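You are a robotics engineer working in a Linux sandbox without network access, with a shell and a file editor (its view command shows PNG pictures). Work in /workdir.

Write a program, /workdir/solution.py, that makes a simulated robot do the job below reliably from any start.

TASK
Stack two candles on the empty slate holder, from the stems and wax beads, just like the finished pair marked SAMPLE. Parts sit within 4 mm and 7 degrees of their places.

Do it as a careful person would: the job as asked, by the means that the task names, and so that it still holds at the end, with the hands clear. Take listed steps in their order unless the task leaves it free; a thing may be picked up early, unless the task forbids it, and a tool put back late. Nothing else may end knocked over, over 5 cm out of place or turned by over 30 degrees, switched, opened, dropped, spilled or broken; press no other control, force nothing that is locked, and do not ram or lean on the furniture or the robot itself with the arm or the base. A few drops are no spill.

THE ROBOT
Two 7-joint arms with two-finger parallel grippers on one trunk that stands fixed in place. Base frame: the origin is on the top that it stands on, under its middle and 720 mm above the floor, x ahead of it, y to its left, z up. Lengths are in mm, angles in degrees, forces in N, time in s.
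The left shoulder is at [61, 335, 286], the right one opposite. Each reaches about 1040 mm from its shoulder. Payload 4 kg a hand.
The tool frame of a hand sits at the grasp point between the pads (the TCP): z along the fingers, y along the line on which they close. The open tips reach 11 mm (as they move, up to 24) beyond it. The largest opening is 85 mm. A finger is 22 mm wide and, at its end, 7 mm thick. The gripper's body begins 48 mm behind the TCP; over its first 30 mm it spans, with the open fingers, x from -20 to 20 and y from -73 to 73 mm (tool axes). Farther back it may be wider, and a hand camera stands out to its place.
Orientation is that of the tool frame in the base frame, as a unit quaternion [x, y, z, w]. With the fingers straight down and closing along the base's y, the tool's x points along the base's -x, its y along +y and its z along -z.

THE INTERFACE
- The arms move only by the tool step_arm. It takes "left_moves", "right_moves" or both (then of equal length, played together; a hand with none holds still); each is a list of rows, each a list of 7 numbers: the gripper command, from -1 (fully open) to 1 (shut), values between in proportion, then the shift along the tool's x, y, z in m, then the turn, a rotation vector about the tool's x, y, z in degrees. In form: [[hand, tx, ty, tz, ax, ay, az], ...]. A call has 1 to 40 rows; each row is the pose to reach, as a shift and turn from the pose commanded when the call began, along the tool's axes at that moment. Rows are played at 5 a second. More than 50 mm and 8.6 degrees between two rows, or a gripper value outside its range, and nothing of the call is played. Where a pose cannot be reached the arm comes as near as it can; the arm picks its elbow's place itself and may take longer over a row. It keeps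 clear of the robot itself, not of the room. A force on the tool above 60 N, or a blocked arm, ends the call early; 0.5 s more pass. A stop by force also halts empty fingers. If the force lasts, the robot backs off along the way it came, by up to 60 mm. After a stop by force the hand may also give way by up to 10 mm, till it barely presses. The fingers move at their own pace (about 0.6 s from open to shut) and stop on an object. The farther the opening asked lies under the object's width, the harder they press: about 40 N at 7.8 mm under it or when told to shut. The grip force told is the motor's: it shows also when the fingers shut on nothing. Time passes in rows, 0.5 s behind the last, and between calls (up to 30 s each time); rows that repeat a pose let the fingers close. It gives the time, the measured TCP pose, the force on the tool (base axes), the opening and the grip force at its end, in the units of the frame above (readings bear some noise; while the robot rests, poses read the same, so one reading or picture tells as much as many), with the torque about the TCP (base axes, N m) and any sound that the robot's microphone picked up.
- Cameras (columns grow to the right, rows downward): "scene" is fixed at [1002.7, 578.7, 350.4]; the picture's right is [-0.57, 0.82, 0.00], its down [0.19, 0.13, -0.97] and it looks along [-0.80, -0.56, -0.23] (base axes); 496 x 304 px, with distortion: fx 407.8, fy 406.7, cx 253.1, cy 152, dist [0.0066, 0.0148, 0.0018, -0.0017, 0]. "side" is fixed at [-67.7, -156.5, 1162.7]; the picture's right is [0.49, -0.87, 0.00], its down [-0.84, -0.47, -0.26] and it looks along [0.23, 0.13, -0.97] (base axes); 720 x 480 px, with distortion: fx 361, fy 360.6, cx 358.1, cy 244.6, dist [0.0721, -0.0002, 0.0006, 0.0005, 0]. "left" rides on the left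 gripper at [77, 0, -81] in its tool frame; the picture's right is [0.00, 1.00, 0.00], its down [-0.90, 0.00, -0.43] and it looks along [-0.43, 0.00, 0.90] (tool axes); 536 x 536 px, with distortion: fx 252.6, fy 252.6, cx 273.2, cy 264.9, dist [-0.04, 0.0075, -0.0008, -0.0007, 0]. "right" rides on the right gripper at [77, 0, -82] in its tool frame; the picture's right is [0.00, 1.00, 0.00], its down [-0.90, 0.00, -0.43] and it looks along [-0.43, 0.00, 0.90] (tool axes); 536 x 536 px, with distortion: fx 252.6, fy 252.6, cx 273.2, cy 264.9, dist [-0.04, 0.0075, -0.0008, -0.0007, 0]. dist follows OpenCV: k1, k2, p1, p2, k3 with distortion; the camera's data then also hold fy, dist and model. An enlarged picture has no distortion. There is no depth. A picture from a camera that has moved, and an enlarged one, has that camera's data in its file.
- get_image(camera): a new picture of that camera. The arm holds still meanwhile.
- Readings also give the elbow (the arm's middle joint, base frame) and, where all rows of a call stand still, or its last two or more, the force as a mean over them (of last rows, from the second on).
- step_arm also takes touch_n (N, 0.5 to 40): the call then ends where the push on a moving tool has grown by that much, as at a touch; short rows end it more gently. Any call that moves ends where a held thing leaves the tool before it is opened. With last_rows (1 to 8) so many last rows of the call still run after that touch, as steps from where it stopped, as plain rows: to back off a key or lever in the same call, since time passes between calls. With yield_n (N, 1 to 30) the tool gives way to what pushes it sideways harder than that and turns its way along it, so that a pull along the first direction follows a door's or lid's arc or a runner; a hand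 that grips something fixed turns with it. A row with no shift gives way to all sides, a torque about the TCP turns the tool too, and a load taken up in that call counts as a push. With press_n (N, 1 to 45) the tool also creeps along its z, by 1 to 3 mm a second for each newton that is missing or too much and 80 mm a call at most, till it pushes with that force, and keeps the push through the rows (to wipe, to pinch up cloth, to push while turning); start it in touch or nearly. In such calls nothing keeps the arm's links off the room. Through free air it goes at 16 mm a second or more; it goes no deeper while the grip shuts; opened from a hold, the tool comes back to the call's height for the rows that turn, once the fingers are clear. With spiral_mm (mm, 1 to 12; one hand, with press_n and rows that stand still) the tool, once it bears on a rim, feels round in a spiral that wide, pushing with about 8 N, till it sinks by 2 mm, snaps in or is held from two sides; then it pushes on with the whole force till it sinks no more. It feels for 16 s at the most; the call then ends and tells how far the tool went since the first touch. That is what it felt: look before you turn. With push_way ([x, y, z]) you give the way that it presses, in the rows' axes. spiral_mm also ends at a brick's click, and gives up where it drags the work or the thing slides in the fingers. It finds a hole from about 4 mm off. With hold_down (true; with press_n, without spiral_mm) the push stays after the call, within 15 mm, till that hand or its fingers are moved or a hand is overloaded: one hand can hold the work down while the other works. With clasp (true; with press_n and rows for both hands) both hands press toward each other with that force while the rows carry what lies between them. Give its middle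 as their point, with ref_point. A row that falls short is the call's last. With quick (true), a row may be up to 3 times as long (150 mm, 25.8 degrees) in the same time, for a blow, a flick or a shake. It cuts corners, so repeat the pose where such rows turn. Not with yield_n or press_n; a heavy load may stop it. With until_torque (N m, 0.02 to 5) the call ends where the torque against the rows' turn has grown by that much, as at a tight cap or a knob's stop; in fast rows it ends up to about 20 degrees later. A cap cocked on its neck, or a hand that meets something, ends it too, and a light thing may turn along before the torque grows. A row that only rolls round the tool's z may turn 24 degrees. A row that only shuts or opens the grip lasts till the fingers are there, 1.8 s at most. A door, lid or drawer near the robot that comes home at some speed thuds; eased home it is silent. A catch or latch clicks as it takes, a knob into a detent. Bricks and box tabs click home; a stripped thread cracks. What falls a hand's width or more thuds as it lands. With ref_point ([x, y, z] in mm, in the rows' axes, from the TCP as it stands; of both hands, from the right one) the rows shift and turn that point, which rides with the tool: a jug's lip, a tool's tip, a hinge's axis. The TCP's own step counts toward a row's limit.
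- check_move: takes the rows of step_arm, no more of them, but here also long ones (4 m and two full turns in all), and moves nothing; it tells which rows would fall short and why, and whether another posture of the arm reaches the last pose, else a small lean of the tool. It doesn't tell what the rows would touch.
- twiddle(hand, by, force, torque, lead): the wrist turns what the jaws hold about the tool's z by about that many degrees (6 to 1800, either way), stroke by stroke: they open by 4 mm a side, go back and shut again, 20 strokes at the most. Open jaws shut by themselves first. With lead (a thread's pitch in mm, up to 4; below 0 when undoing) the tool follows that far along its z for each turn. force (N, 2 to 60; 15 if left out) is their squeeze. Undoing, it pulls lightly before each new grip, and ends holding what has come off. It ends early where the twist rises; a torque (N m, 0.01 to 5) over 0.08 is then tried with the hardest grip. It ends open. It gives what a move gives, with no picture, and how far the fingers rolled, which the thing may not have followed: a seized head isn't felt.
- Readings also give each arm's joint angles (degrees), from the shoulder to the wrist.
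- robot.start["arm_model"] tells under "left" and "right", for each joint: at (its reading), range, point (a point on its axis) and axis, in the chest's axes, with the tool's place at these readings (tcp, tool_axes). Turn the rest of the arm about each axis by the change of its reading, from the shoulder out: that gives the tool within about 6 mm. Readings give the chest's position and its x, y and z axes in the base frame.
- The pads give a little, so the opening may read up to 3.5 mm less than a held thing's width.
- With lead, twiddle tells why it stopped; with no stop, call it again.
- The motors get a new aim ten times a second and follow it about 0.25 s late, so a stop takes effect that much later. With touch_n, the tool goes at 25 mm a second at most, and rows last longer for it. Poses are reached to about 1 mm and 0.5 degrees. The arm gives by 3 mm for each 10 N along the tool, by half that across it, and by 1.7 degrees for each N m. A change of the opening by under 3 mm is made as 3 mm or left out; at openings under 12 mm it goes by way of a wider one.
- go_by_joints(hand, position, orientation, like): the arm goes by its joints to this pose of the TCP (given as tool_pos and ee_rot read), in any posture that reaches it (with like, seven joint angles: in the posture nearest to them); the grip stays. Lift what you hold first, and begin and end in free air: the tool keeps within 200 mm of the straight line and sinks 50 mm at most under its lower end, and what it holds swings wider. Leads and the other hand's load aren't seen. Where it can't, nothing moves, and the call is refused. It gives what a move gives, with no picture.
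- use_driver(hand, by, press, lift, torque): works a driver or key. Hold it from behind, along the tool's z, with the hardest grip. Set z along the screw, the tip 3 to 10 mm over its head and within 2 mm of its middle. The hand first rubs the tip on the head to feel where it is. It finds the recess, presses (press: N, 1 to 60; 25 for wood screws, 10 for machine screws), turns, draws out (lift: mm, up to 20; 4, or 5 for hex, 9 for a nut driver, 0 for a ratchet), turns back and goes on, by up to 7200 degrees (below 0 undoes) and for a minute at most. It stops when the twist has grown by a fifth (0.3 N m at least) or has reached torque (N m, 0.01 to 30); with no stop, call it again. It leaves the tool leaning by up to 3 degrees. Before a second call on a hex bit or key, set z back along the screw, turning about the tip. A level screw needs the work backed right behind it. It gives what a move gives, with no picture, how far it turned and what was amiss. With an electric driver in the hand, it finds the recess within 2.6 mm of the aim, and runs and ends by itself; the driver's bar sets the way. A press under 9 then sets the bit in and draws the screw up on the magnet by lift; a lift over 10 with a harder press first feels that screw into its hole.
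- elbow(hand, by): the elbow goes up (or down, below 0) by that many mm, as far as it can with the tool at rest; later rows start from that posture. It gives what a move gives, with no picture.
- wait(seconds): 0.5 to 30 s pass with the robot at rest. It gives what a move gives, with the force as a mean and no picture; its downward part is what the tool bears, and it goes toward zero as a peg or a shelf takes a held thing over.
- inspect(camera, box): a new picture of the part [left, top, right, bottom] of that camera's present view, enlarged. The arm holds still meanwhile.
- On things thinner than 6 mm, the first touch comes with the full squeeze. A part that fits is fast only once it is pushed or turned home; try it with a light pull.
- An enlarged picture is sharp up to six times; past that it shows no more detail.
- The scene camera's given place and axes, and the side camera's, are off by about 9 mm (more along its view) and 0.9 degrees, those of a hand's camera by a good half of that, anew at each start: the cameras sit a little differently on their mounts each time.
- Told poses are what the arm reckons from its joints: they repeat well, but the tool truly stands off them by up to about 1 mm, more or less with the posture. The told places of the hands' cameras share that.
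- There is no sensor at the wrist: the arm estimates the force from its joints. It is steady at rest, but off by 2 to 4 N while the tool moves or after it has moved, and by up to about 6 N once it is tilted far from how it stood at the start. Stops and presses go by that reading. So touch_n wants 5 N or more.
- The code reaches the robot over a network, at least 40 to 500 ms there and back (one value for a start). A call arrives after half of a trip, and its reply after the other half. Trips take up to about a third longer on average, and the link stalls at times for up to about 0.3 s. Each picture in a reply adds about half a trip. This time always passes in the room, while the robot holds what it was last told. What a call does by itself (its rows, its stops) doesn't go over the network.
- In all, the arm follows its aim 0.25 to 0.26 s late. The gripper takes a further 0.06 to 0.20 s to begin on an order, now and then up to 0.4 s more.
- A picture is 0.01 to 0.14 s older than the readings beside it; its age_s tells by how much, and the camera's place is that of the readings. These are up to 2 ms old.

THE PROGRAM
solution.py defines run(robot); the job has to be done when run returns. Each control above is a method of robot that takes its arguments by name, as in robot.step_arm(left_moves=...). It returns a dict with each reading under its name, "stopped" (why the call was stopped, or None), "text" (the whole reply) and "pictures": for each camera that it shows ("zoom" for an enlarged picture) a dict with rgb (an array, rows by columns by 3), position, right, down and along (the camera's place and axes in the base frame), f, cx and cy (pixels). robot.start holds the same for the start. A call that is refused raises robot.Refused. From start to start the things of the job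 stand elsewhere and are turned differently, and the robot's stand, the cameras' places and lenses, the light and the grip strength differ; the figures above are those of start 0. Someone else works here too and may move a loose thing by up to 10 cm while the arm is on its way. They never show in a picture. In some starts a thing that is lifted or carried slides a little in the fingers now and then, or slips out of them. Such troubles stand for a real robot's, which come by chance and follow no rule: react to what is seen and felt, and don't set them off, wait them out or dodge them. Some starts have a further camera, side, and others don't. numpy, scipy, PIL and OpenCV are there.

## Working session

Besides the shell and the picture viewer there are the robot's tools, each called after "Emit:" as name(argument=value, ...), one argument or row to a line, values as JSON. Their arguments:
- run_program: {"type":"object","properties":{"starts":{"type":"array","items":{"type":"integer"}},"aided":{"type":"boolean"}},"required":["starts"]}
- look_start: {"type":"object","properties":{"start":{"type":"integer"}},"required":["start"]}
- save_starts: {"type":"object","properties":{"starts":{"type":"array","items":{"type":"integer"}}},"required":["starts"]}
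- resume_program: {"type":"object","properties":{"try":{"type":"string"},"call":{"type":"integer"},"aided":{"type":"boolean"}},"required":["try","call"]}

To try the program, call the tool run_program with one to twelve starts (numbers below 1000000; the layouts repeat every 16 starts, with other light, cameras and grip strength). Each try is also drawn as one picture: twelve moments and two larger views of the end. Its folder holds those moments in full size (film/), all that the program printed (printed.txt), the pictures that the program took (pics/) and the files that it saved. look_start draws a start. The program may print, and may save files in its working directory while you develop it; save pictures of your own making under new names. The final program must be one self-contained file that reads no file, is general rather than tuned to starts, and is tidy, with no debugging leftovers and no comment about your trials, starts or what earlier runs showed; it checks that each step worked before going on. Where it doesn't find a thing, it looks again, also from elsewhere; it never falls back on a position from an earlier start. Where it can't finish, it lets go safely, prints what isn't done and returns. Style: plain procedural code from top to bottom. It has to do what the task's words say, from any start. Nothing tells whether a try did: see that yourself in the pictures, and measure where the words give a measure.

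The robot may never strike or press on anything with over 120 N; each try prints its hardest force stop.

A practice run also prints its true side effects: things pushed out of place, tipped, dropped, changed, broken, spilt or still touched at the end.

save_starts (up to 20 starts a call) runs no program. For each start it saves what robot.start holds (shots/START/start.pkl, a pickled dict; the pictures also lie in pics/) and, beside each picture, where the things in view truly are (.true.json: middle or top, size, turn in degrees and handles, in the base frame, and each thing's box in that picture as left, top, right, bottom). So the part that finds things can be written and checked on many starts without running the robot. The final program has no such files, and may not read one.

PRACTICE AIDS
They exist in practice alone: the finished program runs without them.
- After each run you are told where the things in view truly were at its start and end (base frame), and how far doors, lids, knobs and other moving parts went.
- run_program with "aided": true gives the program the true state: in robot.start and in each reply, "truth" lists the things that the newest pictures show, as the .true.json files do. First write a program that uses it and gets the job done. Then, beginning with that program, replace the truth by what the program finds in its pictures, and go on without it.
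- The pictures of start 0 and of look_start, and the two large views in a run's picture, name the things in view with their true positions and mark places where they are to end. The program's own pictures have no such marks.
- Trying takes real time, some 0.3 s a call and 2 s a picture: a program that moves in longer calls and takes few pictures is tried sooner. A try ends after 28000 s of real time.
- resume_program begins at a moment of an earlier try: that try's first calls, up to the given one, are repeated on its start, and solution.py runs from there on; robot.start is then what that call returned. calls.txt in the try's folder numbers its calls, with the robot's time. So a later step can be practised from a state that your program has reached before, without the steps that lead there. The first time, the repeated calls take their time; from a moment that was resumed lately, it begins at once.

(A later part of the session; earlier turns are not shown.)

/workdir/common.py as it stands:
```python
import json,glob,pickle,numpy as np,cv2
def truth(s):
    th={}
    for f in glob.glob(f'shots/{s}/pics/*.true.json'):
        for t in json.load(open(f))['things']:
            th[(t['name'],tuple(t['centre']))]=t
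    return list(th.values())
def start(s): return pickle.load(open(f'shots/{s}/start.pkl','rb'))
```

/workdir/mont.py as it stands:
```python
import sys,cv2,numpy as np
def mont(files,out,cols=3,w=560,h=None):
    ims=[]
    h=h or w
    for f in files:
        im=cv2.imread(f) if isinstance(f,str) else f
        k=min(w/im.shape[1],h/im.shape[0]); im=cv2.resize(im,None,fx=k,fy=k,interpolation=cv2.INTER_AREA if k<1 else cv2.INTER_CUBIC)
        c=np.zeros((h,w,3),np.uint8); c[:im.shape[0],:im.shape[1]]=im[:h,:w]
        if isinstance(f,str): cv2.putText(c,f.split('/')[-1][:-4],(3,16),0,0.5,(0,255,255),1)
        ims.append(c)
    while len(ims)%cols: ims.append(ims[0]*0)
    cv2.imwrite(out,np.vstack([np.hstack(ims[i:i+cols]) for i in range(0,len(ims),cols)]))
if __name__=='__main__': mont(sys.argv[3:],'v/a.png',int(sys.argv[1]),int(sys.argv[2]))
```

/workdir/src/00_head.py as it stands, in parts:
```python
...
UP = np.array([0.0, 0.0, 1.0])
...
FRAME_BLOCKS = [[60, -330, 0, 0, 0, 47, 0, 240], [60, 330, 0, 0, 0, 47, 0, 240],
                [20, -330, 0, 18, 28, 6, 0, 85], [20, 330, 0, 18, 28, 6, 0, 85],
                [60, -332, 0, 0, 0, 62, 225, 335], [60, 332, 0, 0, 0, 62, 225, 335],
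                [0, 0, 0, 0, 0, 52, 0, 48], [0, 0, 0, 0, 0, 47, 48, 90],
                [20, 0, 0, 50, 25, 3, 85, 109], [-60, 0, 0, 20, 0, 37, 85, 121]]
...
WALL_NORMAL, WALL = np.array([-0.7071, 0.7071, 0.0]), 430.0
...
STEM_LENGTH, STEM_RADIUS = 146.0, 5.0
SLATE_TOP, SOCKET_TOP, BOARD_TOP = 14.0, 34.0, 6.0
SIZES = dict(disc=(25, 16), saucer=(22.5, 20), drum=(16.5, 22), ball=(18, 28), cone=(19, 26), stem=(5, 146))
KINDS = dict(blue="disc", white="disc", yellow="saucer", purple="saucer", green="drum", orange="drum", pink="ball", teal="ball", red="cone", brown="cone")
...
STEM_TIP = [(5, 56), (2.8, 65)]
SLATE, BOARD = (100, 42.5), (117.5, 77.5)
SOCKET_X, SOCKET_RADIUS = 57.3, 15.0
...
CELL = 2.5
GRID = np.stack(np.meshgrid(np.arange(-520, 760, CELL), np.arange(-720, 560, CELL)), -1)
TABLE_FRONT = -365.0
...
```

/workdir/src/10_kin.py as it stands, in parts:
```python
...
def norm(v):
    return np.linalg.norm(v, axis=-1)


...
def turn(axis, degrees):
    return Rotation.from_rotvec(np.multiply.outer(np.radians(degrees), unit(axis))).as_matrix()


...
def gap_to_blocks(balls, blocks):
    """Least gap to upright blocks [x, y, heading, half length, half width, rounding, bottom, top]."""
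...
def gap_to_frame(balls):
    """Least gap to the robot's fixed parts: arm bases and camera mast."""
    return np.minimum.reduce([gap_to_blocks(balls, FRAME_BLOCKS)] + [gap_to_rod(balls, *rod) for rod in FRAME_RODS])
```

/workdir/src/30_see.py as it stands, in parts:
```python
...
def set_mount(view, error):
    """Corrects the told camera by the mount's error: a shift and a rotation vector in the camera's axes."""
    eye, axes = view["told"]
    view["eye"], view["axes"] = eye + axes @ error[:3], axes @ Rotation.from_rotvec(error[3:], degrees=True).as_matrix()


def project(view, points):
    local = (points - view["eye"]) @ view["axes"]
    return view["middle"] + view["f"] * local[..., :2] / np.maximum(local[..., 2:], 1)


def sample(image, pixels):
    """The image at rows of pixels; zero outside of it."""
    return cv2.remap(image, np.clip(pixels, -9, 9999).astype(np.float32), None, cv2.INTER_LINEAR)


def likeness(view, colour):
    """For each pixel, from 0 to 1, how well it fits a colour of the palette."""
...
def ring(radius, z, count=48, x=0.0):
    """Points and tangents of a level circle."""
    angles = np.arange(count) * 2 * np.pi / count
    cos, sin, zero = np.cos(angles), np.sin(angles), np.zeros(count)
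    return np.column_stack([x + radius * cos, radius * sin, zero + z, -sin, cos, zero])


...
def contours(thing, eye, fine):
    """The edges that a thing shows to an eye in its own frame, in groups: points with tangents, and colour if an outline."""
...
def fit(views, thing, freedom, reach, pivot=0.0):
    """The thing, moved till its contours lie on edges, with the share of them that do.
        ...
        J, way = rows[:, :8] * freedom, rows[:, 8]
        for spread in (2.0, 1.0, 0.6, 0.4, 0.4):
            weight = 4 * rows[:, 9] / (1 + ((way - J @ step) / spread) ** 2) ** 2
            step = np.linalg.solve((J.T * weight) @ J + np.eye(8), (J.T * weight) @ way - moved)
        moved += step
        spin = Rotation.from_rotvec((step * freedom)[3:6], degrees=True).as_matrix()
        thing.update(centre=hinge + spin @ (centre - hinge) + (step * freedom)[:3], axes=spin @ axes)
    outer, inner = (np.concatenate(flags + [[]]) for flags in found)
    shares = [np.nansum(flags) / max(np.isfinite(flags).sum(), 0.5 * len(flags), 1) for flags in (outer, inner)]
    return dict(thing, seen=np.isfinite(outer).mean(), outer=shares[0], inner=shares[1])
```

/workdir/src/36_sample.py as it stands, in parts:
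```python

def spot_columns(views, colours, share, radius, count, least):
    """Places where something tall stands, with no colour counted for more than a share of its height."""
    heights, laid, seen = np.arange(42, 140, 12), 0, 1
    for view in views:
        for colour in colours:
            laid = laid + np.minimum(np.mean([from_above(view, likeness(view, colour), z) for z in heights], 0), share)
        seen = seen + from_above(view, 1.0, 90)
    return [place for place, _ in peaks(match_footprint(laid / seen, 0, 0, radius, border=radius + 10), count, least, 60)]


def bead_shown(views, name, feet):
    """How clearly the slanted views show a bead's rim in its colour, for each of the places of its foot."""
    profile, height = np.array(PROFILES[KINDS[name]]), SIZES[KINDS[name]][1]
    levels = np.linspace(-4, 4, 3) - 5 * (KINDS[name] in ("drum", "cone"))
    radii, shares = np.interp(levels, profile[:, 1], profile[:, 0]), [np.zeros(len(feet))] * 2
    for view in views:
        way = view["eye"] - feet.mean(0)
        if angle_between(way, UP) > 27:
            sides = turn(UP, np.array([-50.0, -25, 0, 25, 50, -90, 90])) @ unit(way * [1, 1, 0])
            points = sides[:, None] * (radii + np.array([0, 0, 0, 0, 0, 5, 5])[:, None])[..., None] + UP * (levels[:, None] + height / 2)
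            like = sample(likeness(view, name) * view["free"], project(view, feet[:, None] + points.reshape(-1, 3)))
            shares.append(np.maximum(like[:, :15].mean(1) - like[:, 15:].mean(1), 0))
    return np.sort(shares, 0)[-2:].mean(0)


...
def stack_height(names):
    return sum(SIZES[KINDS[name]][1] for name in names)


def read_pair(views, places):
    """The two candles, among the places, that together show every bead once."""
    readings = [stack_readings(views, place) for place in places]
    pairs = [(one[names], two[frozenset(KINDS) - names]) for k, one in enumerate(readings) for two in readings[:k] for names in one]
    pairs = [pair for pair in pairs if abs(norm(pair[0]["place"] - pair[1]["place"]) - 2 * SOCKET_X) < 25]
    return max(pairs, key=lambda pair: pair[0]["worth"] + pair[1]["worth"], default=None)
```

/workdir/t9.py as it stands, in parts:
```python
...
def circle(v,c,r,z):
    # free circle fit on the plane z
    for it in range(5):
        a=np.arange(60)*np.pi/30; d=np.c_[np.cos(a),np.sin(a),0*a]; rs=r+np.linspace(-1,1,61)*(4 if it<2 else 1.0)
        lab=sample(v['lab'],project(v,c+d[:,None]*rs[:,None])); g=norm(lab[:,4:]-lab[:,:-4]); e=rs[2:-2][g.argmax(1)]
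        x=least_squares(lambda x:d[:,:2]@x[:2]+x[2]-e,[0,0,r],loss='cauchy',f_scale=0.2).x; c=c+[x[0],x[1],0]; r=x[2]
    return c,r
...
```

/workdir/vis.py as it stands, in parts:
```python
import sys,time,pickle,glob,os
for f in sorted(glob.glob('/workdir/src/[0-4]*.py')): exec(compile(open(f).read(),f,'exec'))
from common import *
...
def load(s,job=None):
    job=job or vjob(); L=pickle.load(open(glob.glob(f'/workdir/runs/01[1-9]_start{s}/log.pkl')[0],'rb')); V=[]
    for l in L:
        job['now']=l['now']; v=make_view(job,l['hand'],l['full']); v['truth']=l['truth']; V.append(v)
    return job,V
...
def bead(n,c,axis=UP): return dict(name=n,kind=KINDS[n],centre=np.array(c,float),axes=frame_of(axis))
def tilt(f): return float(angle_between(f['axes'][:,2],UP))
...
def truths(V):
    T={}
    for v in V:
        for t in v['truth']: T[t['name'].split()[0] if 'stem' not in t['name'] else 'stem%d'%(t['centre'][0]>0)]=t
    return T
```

View /workdir/v/a.png

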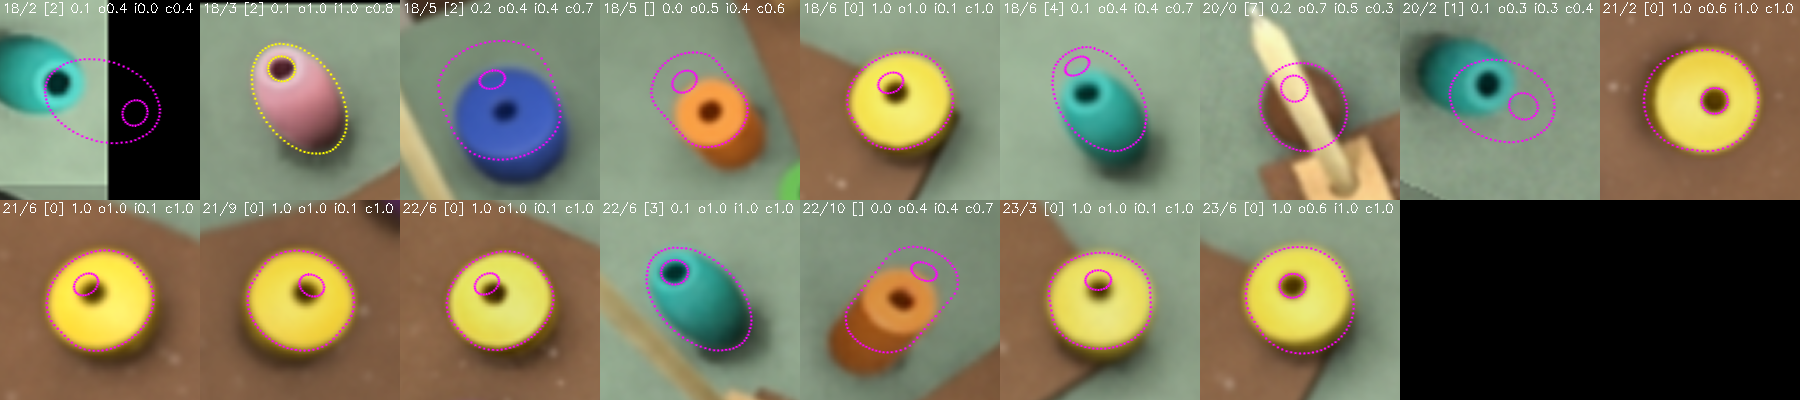

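```bash
cd /workdir && df -h . | tail -1 && cat > src/35_find.py <<'E'


def leanings(thing, degrees, count, pivot=0.0):
    """The thing leaning by so much towards several sides, about a point on its axis."""
    hinge = thing["centre"] + thing["axes"][:, 2] * pivot
    spins = [turn(thing["axes"] @ side[:3], degrees) for side in ring(1.0, 0.0, count)]
    return [dict(thing, centre=hinge + spin @ (thing["centre"] - hinge), axes=spin @ thing["axes"]) for spin in spins]


def colour_share(view, thing):
    """How much of what shows of a thing has its colour."""
    if thing["kind"] == "stem":
        levels = np.linspace(thing["hidden"] - STEM_LENGTH / 2 + 3, STEM_TIP[0][1], 20)
        points, colour = levels[None, :, None] * UP, "cream"
    else:
        edge, colour = contours(thing, (view["eye"] - thing["centre"]) @ thing["axes"], False)[0]
        points = np.array([0.55, 0.8])[:, None, None] * edge[:, :3]
    pixels = project(view, thing["centre"] + points @ thing["axes"].T)
    free = sample(view["free"], pixels)
    return np.array([(sample(likeness(view, colour), pixels) * free).sum(), free.sum()])


def grade(thing):
    return thing["outer"] + thing["inner"] + 0.5 * thing["colour"]


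def trusted(thing):
    """Whether a fit has found enough of the thing's edges and colour."""
    least = LEAST_SHARES.get(thing["kind"], LEAST_SHARES["bead"])
    return all(thing[key] > share for key, share in zip(("seen", "outer", "inner", "colour"), least))


def best_fit(views, guesses, freedom, reach, pivot=0.0):
    """The best of the fits from several guesses, or None if none can be trusted."""
    fits = []
    for guess in guesses:
        fits.append(fit(views, guess, freedom, reach, pivot))
        if trusted(fits[-1]) and min(fits[-1]["outer"], fits[-1]["inner"]) > 0.88:
            break
    return max(filter(trusted, fits), key=grade, default=None)


# ---------------------------------------------------------------- finding things

def from_above(view, image, z):
    """The image laid onto the level grid at a height."""
    lens = np.array([[view["f"], 0, view["middle"][0]], [0, view["f"], view["middle"][1]], [0, 0, 1]])
    plane = view["axes"].T @ np.column_stack([[CELL, 0, 0], [0, CELL, 0], np.append(GRID[0, 0], z) - view["eye"]])
    laid = cv2.warpPerspective(image * view["free"], lens @ plane, GRID.shape[1::-1], flags=cv2.INTER_LINEAR | cv2.WARP_INVERSE_MAP)
    cells = np.arange(len(GRID), dtype=np.float32)
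    return laid * (plane[2, 0] * cells + plane[2, 1] * cells[:, None] + plane[2, 2] > 20)


def match_footprint(image, long, wide, rounding, heading=0.0, border=12.0):
    """How well a footprint is filled and its border is empty, at each place of the grid."""
    size = int((np.hypot(long, wide) + rounding + border) / CELL)
    steps = np.arange(-size, size + 1) * CELL
    x, y = np.moveaxis(np.stack(np.meshgrid(steps, steps), -1) @ turn(UP, heading)[:2, :2], 2, 0)
    out = np.hypot(np.maximum(abs(x) - long, 0), np.maximum(abs(y) - wide, 0)) - rounding
    inside, around = out <= 0, (out > 3) & (out < border)
    return cv2.filter2D(image, -1, (inside / inside.sum() - around / around.sum()).astype(np.float32))


def peaks(score, count, least, spacing):
    """The best places of the grid on the table, with their cells."""
    score, found = score * ON_TABLE, []
    while len(found) < count and score.max() > least:
        cell = np.unravel_index(score.argmax(), score.shape)
        found.append((GRID[cell], cell))
        score = score * (norm(GRID - GRID[cell]) > spacing)
    return found


def new_thing(name, kind, place, z, axes=np.eye(3), **more):
    return dict(name=name, kind=kind, centre=np.append(place[:2], z), axes=axes, **more)


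def by_sample(job, place):
    return any(norm(place[:2] - candle["place"]) < 45 for candle in job["sample"])


def spot_bead(job, view, name):
    """The bead of this colour, standing about upright anywhere in the view, or None."""
    radius, height = SIZES[KINDS[name]]
    score = match_footprint(from_above(view, likeness(view, name), 0.7 * height + 3), 0, 0, radius, border=14)
    fits = []
    for place, _ in peaks(score, 3, 0.2, 25):
        guess = new_thing(name, KINDS[name], place, height / 2 + 3)
        rough = fit([view], guess, [20, 20, 3, 10, 10, 0], 8)
        if rough["outer"] > 0.5 and rough["colour"] > 0.25 and not by_sample(job, place):
            fits.append(best_fit([view], [rough] + leanings(guess, 15, 4), [20, 20, 3, 10, 10, 0], 4))
    return max(filter(None, fits), key=grade, default=None)


def spot_slabs(job, views, kind, count, **more):
    """The best boards or slate holders in the views together."""
    colour, half, z = ("board", BOARD, BOARD_TOP) if kind == "board" else ("slate", SLATE, SLATE_TOP)
    laid = sum(from_above(view, likeness(view, colour), z) for view in views)
    laid /= np.maximum(sum(from_above(view, 1.0, z) for view in views), 1)
    headings = np.arange(0, 180, 6)
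    scores = np.array([match_footprint(laid, *half, 0, heading) for heading in headings])
    guesses = [new_thing(kind, kind, place, 0, turn(UP, headings[scores[:, row, column].argmax()]), **more)
               for place, (row, column) in peaks(scores.max(0), count + 2, 0.25, 2 * half[1])]
    fits = [fit(shown(views, guess), guess, [20, 20, 1, 0, 0, 8], 10) for guess in guesses if shown(views, guess)]
    fits = [slab for slab in fits if trusted(slab) and not any(norm(slab["centre"][:2] - candle["place"]) < 85 for candle in job["sample"])]
    return sorted(fits, key=grade, reverse=True)[:count]


def shown(views, thing):
    """The views with a free line of sight to the thing's middle."""
    def free(view):
        line = thing["centre"] + UP * 20 + (view["eye"] - thing["centre"]) * np.linspace(0, 0.9, 15)[:, None]
        clear = gap_to_frame(np.column_stack([line, np.zeros(len(line))])) > 0
        return clear and sample(view["free"], project(view, thing["centre"])[None, None])[0, 0] > 0.5
    return [view for view in views if free(view)]


def sockets_of(holder):
    return holder["centre"] + np.array([[-SOCKET_X, 0, SOCKET_TOP], [SOCKET_X, 0, SOCKET_TOP]]) @ holder["axes"].T


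def spot_columns(views, colours, share, radius, count, least):
    """Places where something tall stands, with no colour counted for more than a share of its height."""
    heights, laid, seen = np.arange(42, 140, 12), 0, 1
    for view in views:
        for colour in colours:
            laid = laid + np.minimum(np.mean([from_above(view, likeness(view, colour), z) for z in heights], 0), share)
        seen = seen + from_above(view, 1.0, 90)
    return [place for place, _ in peaks(match_footprint(laid / seen, 0, 0, radius, border=radius + 10), count, least, 60)]


def spot_stems(views):
    """The stems that stand in the boards' blocks."""
    guesses = [new_thing("stem", "stem", place, BOARD_TOP + STEM_LENGTH / 2, hidden=BLOCK_TOP - BOARD_TOP)
               for place in spot_columns(views, ["cream"], 1, STEM_RADIUS, 4, 0.12)]
    fits = [fit(shown(views, guess), guess, [10, 10, 0.5, 1, 1, 0], 6) for guess in guesses if len(shown(views, guess)) > 1]
    return sorted(filter(trusted, fits), key=grade, reverse=True)


def spot_clutter(views, known):
    """Blocks around whatever else covers the table, and the cells where the table is bare."""
    bare = np.max([from_above(view, likeness(view, "table"), 0) for view in views], 0) > 0.5
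    seen = sum(from_above(view, 1.0, 0) for view in views) > 0.5
    cells = np.concatenate([GRID, np.zeros(GRID.shape[:2] + (2,))], 2)[:, :, None]
    covered = (seen & ~bare & (gap_to_blocks(cells, known) > 25)).astype(np.uint8)
    covered = cv2.morphologyEx(covered, cv2.MORPH_OPEN, np.ones((5, 5), np.uint8))
    count, labels = cv2.connectedComponents(covered)
    blocks = []
    for patch in (labels == label for label in range(1, count)):
        if ON_TABLE[patch].all() and 800 < patch.sum() * CELL ** 2 < 80000:
            middle, size, heading = cv2.minAreaRect(GRID[patch].astype(np.float32))
            blocks.append([*middle, heading, size[0] / 2, size[1] / 2, 5, 0, CLUTTER_TOP])
    return blocks, bare


def agreeing(sightings):
    """The largest group of sightings (view, thing) that put the thing in one place; of equals, the latest."""
    groups = [[one for one in sightings if norm(one[1]["centre"] - thing["centre"]) < 22] for _, thing in sightings[::-1]]
    return max(groups, key=len, default=[])


def calibrate(job, sightings):
    """Finds how the hand cameras sit on their mounts, from sightings (view, mark, place, height, its tolerance)."""
    marks = sorted({sighting[1] for sighting in sightings})
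    pixels = [project(view, place) for view, _, place, _, _ in sightings]
    guesses = [np.median([place for _, name, place, _, _ in sightings if name == mark], 0) for mark in marks]
    views = {id(view): view for view, *_ in sightings}.values()

    def misses(x):
        for view in views:
            set_mount(view, x[:6] if view["hand"] == "left" else x[6:12])
        places = dict(zip(marks, x[12:].reshape(-1, 3)))
        rows = [[*(project(view, places[mark]) - pixel) / 0.7, (places[mark][2] - z) / tolerance]
                for (view, mark, _, z, tolerance), pixel in zip(sightings, pixels)]
        return np.append(rows, x[:12] / np.tile([6, 6, 6, 0.6, 0.6, 0.6], 2))

    x = np.concatenate([job["mount_error"]["left"], job["mount_error"]["right"], *guesses])
    for loss in ("soft_l1", "cauchy"):
        x = least_squares(misses, x, loss=loss, f_scale=1.5, xtol=1e-4).x
    job["mount_error"] = dict(left=x[:6], right=x[6:12])
E
python - <<'E'
p='/workdir/src/36_sample.py'; s=open(p).read()
a=s.index('def spot_columns'); b=s.index('def bead_shown')
s="\n\n# ---------------------------------------------------------------- reading the sample\n\n"+s[b:]
open(p,'w').write(s)
p='/workdir/src/30_see.py'; s=open(p).read()
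s=s.replace("""    shares = [np.nansum(flags) / max(np.isfinite(flags).sum(), 0.5 * len(flags), 1) for flags in (outer, inner)]
    return dict(thing, seen=np.isfinite(outer).mean(), outer=shares[0], inner=shares[1])""",
"""    shares = [np.nansum(flags) / max(np.isfinite(flags).sum(), 0.5 * len(flags)) for flags in (outer, inner) if len(flags)]
    coloured, free = sum(colour_share(view, thing) for view in views)
    return dict(thing, seen=np.isfinite(outer).mean(), outer=shares[0], inner=shares[-1], colour=coloured / max(free, 1))""")
open(p,'w').write(s)
E
cat >> src/00_head.py <<'E'
ON_TABLE = (GRID @ WALL_NORMAL[:2] > TABLE_FRONT) & (GRID @ WALL_NORMAL[:2] < WALL)
BLOCK_TOP, CLUTTER_TOP = 30.0, 80.0
# The least shares of a thing that a fit must have in view, on outer edges, on inner edges and in its colour.
LEAST_SHARES = dict(bead=(0.55, 0.6, 0.45, 0.25), stem=(0.3, 0.5, 0.2, 0.3), holder=(0.4, 0.45, 0.4, 0.3), board=(0.4, 0.5, 0.5, 0.4))
E
cat > src/50_survey.py <<'E'


# ---------------------------------------------------------------- surveying the table

def sight_all(job, views):
    """For each bead and the holder, the views that agree on where it is."""
    for view in views:
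        if "things" not in view:
            found = [spot_bead(job, view, name) for name in KINDS] + spot_slabs(job, [view], "holder", 1, stacks=[[], []])
            view["things"] = {thing["name"]: thing for thing in found if thing}
    return {name: agreeing([(view, view["things"][name]) for view in views
                            if name in view["things"] and not by_sample(job, view["things"][name]["centre"])])
            for name in [*KINDS, "holder"]}


def calibrate_on(job, views):
    sightings, groups = [], sight_all(job, views)
    for name in KINDS:
        sightings += [(view, name, bead["centre"], SIZES[bead["kind"]][1] / 2 + 3, 6) for view, bead in groups[name]]
    for view, holder in groups["holder"]:
        sockets = sorted(sockets_of(holder), key=lambda place: place @ groups["holder"][0][1]["axes"][:, 0])
        sightings += [(view, "socket %d" % k, place, SOCKET_TOP, 0.7) for k, place in enumerate(sockets)]
    if sightings:
        calibrate(job, sightings)
    for view in views:
        set_mount(view, job["mount_error"][view["hand"]])


def read_sample(views):
    """The sample's two candles with their orders and places, or an empty list."""
    pair = read_pair(views, spot_columns(views, [name for name in KINDS if name != "white"], 0.22, 12, 5, 0.05)) or []
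    for candle in pair:
        name = candle["order"][-1]
        top = new_thing(name, KINDS[name], candle["place"], SOCKET_TOP + stack_height(candle["order"]) - SIZES[KINDS[name]][1] / 2)
        if shown(views, top):
            candle["place"] = fit(shown(views, top), top, [15, 15, 0.5, 0, 0, 0], 12)["centre"][:2]
    return list(pair)
E
cat > t2.py <<'E'
exec(open('vis.py').read())
ims=[]
for s in map(int,sys.argv[1:]):
    job,V=load(s); T=truths(V); t0=time.time(); job['sample']=[]
    calibrate_on(job,V); t1=time.time()
    job['sample']=read_sample(V); t2=time.time()
    print(s,job['mount_error']['left'],job['mount_error']['right'],round(t1-t0),round(t2-t1))
    print('   ',[(c['order'][0],c['order'] in (['blue','pink','yellow','green','red'],['purple','orange','white','teal','brown']),round(c['weakest'],2),c['place'].round()) for c in job['sample']],norm(job['sample'][0]['place']-job['sample'][1]['place']).round())
    G=sight_all(job,V); o=''; TH=[]
    for n,g in G.items():
        if not g: print('   missing',n); continue
        f=fit([v for v,_ in g],max((t for _,t in g),key=grade),[20,20,1,0,0,5] if n=='holder' else [20,20,4,10,10,0],7); t=T[n if n in T else 'slate']; TH.append(f)
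        o+=' %s%d %s %d/%d %.1f %.1f;'%(n[:3],len(g),(f['centre']-t['centre']).round(1),tilt(f),t['tilt'],f['outer'],f['inner'])
    print('  ',o)
    B=spot_slabs(job,V,'board',2); S=spot_stems(V)
    for f in B+S: print('    ',f['kind'],f['centre'],'%.1f'%np.degrees(np.arctan2(f['axes'][1,0],f['axes'][0,0])),[round(float(f[k]),2) for k in('seen','outer','inner','colour')])
    print('     true',T['right']['centre'],T['right']['yaw'],T['stem0']['centre'],T['stem1']['centre'],round(time.time()-t2))
    known=FRAME_BLOCKS+[[*b['centre'][:2],np.degrees(np.arctan2(b['axes'][1,0],b['axes'][0,0])),*(BOARD if b['kind']=='board' else SLATE),0,0,6] for b in B+TH[-1:]]+[[*b['centre'][:2],0,0,0,25,0,9] for b in TH[:-1]]+[[*c['place'],0,0,0,65,0,160] for c in job['sample']]
    C,bare=spot_clutter(V,known); im=np.dstack([bare*120]*3).astype(np.uint8)
    for b in C: cv2.polylines(im,[((cv2.boxPoints((b[:2],(2*b[3],2*b[4]),b[2]))-GRID[0,0])/CELL).astype(np.int32)],True,(0,0,255))
    for f in TH: cv2.circle(im,((f['centre'][:2]-GRID[0,0])/CELL).astype(int),7,(0,255,0))
    ims.append(im[::-1].copy())
mont(ims,'v/a.png',4,440)
E
sed -i "s#src/\[0-4\]\*#src/[0-8]*#" vis.py; python t2.py 16 17 18 19 20 21 22 23
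```

```text
/dev/vda        252G  1.6G   80G   2% /
16 [ 1.16  3.11 -6.34 -0.17  0.16 -0.14] [ 5.6  -0.59  3.    0.36  0.18 -0.19] 15 7
    [('purple', True, np.float64(0.15), array([-135.,   73.])), ('blue', True, np.float64(0.76), array([-196.,  -26.]))] 116.0
    blu4 [-0.2 -0.2  0.9] 2/0 0.9 0.9; whi5 [ 0.2 -0.2 -0.1] 0/0 0.9 1.0; yel8 [-0.2  0.3 -0.3] 0/0 0.8 0.9; pur6 [-0.3 -0.5 -0.4] 1/0 1.0 1.0; gre8 [-0.2  0.3 -0.3] 1/0 0.9 1.0; ora6 [ 0.3 -0.5  0.1] 3/0 1.0 1.0; pin4 [ 0.3  0.1 -0.1] 50/0 0.9 0.7; tea5 [-0.1  0.2 -0.3] 1/0 0.9 1.0; red4 [-0.6  0.  -0.6] 0/0 1.0 1.0; bro5 [ 0.4 -0.5 -0.5] 0/0 0.9 1.0; hol6 [  0.1  -0.3 -16.3] 0/0 1.0 0.9;
     board [276.04  92.06  -0.77] 44.9 [0.94, 0.95, 0.95, 0.85]
     board [ -92.09 -275.87   -0.64] 45.0 [0.88, 0.9, 0.9, 0.85]
     stem [304.23 179.44  78.67] -0.0 [0.79, 0.92, 0.92, 0.99]
     stem [-179.45 -303.65   78.7 ] 0.0 [0.93, 0.88, 0.88, 0.99]
     true [276.0, 92.0, 15.0] 45.0 [-180.0, -304.0, 79.0] [304.0, 180.0, 79.0] 2
17 [ 2.36 -0.26  0.38 -0.04  0.16 -0.23] [ 3.07  1.71  0.44 -0.23 -0.19  0.17] 15 6
    [('purple', True, np.float64(0.29), array([-113.,  198.])), ('blue', True, np.float64(0.55), array([-135.,   85.]))] 116.0
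    blu4 [-0.5 -0.5 -1.4] 1/0 1.0 0.8; whi5 [-0.4  0.  -2.4] 12/13 0.9 1.0; yel8 [-0.5 -0.6 -0.6] 1/0 0.8 1.0; pur7 [-0.2 -0.3 -0.7] 0/0 0.9 1.0; gre8 [-0.9 -0.2 -1.1] 1/0 0.9 1.0; ora6 [-0.3  0.4 -1.7] 3/0 1.0 1.0; pin3 [ 0.2  0.4 -0.6] 1/0 1.0 1.0; tea7 [-0.4 -0.6 -0.4] 1/0 1.0 1.0; red5 [ 0.4 -0.1 -0.9] 0/0 1.0 0.9; bro6 [ 0.   0.1 -2.4] 0/0 0.8 1.0; hol5 [ -1.4   0.2 -16.7] 0/0 0.9 0.9;
     board [275.25  91.84  -2.58] 45.0 [0.94, 0.93, 0.93, 0.93]
     board [ -92.36 -276.04   -0.9 ] 45.0 [0.89, 0.85, 0.85, 0.77]
     stem [-179.16 -304.1    78.69] -0.0 [0.94, 0.92, 0.92, 0.98]
     stem [303.08 178.91  78.46] -0.0 [0.77, 0.91, 0.91, 0.99]
     true [276.0, 92.0, 15.0] 45.0 [-180.0, -304.0, 79.0] [304.0, 180.0, 79.0] 2
18 [ -0.67   7.07 -11.59   0.62   0.15   0.1 ] [  2.04   0.35 -11.8    0.43  -0.56   0.04] 16 7
    [('purple', True, np.float64(0.37), array([-47., 163.])), ('blue', True, np.float64(0.51), array([-159.,  132.]))] 116.0
    blu5 [-0.9  0.9  0. ] 6/0 0.7 0.8; whi6 [ 0.2  0.8 -0.5] 5/0 0.8 0.8; yel8 [-0.1  1.2 -0.5] 2/0 0.8 0.9; pur7 [-0.   0.8 -1.2] 1/0 0.9 0.9; gre7 [-0.1  1.2  0.3] 1/0 0.8 0.8; ora7 [-0.2  1.1  0.8] 2/0 0.8 0.8; pin5 [-0.5  0.9 -0.2] 1/0 1.0 0.9; tea7 [-0.   0.4  0.3] 31/0 0.8 0.6; red5 [ 0.3  0.7 -1.5] 11/12 0.9 0.9; bro5 [-0.1  1.5 -0.6] 13/13 0.8 0.9; hol6 [ -0.2   0.1 -17.2] 0/0 0.9 0.8;
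     board [ -92.07 -275.32   -0.96] 45.0 [0.9, 0.86, 0.86, 0.82]
     board [275.81  92.64  -2.49] 45.1 [0.94, 0.74, 0.74, 0.83]
     stem [-179.38 -303.64   78.85] -0.0 [0.99, 0.9, 0.9, 0.98]
     stem [304.27 180.94  78.8 ] -0.0 [0.83, 0.82, 0.82, 0.99]
     true [276.0, 92.0, 15.0] 45.0 [-180.0, -304.0, 79.0] [304.0, 180.0, 79.0] 2
19 [-1.38  2.93 -2.73  0.05 -0.04  0.23] [-4.3   3.94 -4.75 -0.37  0.33  0.24] 15 7
    [('purple', True, np.float64(0.18), array([-56., 138.])), ('blue', True, np.float64(0.51), array([-146.,   63.]))] 117.0
    blu4 [-0.4 -1.2 -0. ] 3/0 1.0 0.9; whi6 [-0.7 -0.2  1. ] 12/12 0.9 0.9; yel8 [-0.4 -1.5  0.4] 0/0 0.8 1.0; pur7 [-0.2 -0.9  0.2] 0/0 0.8 1.0; gre7 [-0.4 -0.9 -0.1] 0/0 0.9 0.9; ora7 [-1.1 -1.   0.2] 0/0 1.0 0.9; pin6 [-0.1 -1.4  0.2] 7/8 0.9 0.9; tea8 [-0.3 -1.2  0.5] 15/0 1.0 0.6; red4 [ 0.2 -1.3  0.9] 0/0 0.9 1.0; bro5 [-0.2 -0.8 -0.6] 1/0 0.9 1.0; hol7 [ -0.   -1.2 -16.2] 0/0 0.8 0.9;
     board [275.43  91.15  -1.11] 45.1 [0.94, 0.86, 0.86, 0.92]
     board [ -91.91 -277.09    0.37] 45.1 [0.82, 0.84, 0.84, 0.86]
     stem [303.03 178.24  78.77] -0.0 [0.79, 0.93, 0.93, 1.0]
     stem [-178.9  -305.27   78.99] 0.0 [0.95, 0.92, 0.92, 0.98]
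     true [276.0, 92.0, 15.0] 45.0 [-180.0, -304.0, 79.0] [304.0, 180.0, 79.0] 2
20 [ 1.19  3.8  -9.29 -0.26  0.43  0.18] [-0.64 -2.27  2.48 -0.01  0.26  0.04] 16 6
    [('blue', True, np.float64(0.49), array([-85., 122.])), ('purple', True, np.float64(0.78), array([-38., 228.]))] 116.0
    blu2 [ 0.3 -0.8 -0.8] 1/0 1.0 1.0; whi5 [ 0.4  0.  -1. ] 14/15 0.9 1.0; yel8 [-0.  -0.4 -0.3] 0/0 0.9 1.0; pur5 [-0.2 -0.4 -0.4] 17/18 1.0 1.0; gre5 [-0.4  0.2 -2.1] 2/0 0.8 0.9; ora7 [-0.7 -0.8 -1. ] 1/0 1.0 1.0; pin7 [ 0.2 -0.5  0.5] 0/0 0.9 1.0; tea8 [ 0.  -0.7  0.2] 2/0 1.0 1.0; red6 [ 0.3 -0.2 -0.1] 0/0 1.0 0.9; bro1 [-476.8 -878.6   -2.4] 10/8 0.7 0.7; hol6 [ -0.2  -0.9 -16.8] 0/0 0.8 0.9;
     board [337.3  160.82  -1.65] 43.3 [0.83, 0.88, 0.88, 0.95]
     board [ -21.19 -205.34   -0.68] 45.1 [0.83, 0.82, 0.82, 0.89]
     stem [-108.58 -233.42   78.37] -0.0 [0.94, 0.89, 0.89, 0.97]
     stem [366.68 245.95  79.31] 0.0 [1.0, 0.77, 0.77, 1.0]
     true [337.0, 161.0, 15.0] 43.0 [-109.0, -233.0, 79.0] [368.0, 248.0, 79.0] 2
21 [ 5.06 -0.08  0.44 -0.2   0.09 -0.21] [ 0.24 -4.88  1.05 -0.11 -0.15  0.14] 15 6
    [('blue', True, np.float64(0.51), array([-148.,   31.])), ('purple', True, np.float64(0.0), array([-132.,  146.]))] 116.0
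    blu5 [-0.8 -0.5  0.8] 4/0 0.9 0.8; whi5 [-0.   0.5  0.1] 1/0 0.8 1.0; yel7 [-0.2  0.9 -0.3] 0/0 0.8 1.0; pur7 [-0.5 -0.2 -0.5] 20/20 0.9 1.0; gre8 [-0.6  0.2 -0.1] 1/0 0.9 1.0; ora6 [0.1 0.4 0.6] 1/0 0.9 0.9; pin5 [-0.4  0.7 -0. ] 0/0 0.9 0.9; tea7 [ 0.   0.3 -0.3] 1/0 0.9 1.0; red5 [ 0.4  0.7 -0.4] 0/0 1.0 0.9; bro5 [-0.6  0.2 -0.1] 0/0 0.9 1.0; hol6 [ -0.6   0.4 -16.3] 0/0 0.8 0.8;
     board [ -92.25 -275.59   -0.75] 45.1 [0.88, 0.91, 0.91, 0.87]
     board [286.56  87.29  -0.72] 50.1 [0.93, 0.85, 0.85, 0.85]
     stem [306.84 176.8   78.74] -0.0 [0.78, 0.92, 0.92, 0.99]
     stem [-179.29 -303.76   78.84] 0.0 [0.94, 0.91, 0.91, 0.98]
     true [287.0, 87.0, 15.0] 50.0 [-180.0, -304.0, 79.0] [307.0, 177.0, 79.0] 2
22 [-4.47 -0.67 16.65  0.46  0.2   0.06] [ 3.87  3.   -6.11  0.8  -0.14 -0.31] 15 7
    [('purple', True, np.float64(0.13), array([-42., 139.])), ('blue', True, np.float64(0.55), array([-156.,  120.]))] 116.0
    blu3 [-0.4  0.9  2.4] 2/0 1.0 0.9; whi5 [0.7 1.8 0.6] 2/0 0.9 1.0; yel7 [ 0.   1.3 -1.1] 0/0 0.9 1.0; pur7 [ 0.1  0.3 -1.2] 0/0 0.9 1.0; gre9 [1.  0.7 0.3] 1/0 0.9 1.0; ora7 [0.4 1.5 1. ] 3/0 1.0 1.0; pin4 [-0.5  0.1 -1.5] 2/0 0.9 0.9; tea5 [-0.5  0.8 -0.9] 2/0 1.0 1.0; red4 [-0.2 -0.2 -2. ] 10/11 1.0 1.0; bro5 [-0.   1.1  0.2] 0/0 0.9 1.0; hol5 [  1.2   1.  -16.9] 0/0 0.9 0.8;
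     board [ -91.94 -275.49   -1.66] 45.0 [0.93, 0.95, 0.95, 0.78]
     board [269.5   79.31  -0.02] 46.5 [0.93, 0.88, 0.88, 0.91]
     stem [-179.7  -303.42   78.53] -0.0 [0.97, 0.89, 0.89, 0.99]
     stem [295.52 168.05  78.53] 0.0 [0.85, 0.88, 0.88, 0.99]
     true [269.0, 78.0, 15.0] 46.0 [-180.0, -304.0, 79.0] [295.0, 166.0, 79.0] 1
23 [-4.33 -2.42  0.19  0.3   0.03  0.11] [-1.    3.87  0.44  0.33  0.47  0.14] 15 7
    [('purple', True, np.float64(0.12), array([-71., 227.])), ('blue', True, np.float64(0.57), array([-124.,  124.]))] 116.0
    blu5 [-0.1 -0.5  0.3] 3/0 1.0 0.9; whi6 [ 0.3 -0.1 -0.5] 2/0 0.8 1.0; yel6 [-0.2  0.1  0.2] 0/0 0.8 1.0; pur7 [-0.4 -0.5 -0.1] 0/0 0.9 1.0; gre9 [ 0.2 -0.1  0.1] 17/20 0.9 1.0; ora7 [ 0.2 -0.4  0.3] 12/15 1.0 1.0; pin6 [-0.8  0.2 -0.3] 0/0 0.9 1.0; tea8 [ 0.   0.3 -0.2] 2/0 0.8 0.9; red4 [-0.6 -0.2 -0.3] 0/0 1.0 0.9; bro5 [ 0.2  0.2 -0.5] 0/0 0.9 1.0; hol5 [  0.    0.2 -16.5] 0/0 0.9 0.8;
     board [ -92.26 -275.96   -0.87] 45.0 [0.88, 0.86, 0.86, 0.76]
     board [262.82  83.14  -1.17] 44.0 [0.94, 0.8, 0.8, 0.88]
     stem [-179.58 -304.05   78.87] 0.0 [0.94, 0.88, 0.88, 0.97]
     stem [292.98 170.25  78.54] -0.0 [0.84, 0.84, 0.84, 0.99]
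     true [263.0, 83.0, 15.0] 44.0 [-180.0, -304.0, 79.0] [293.0, 170.0, 79.0] 2
```

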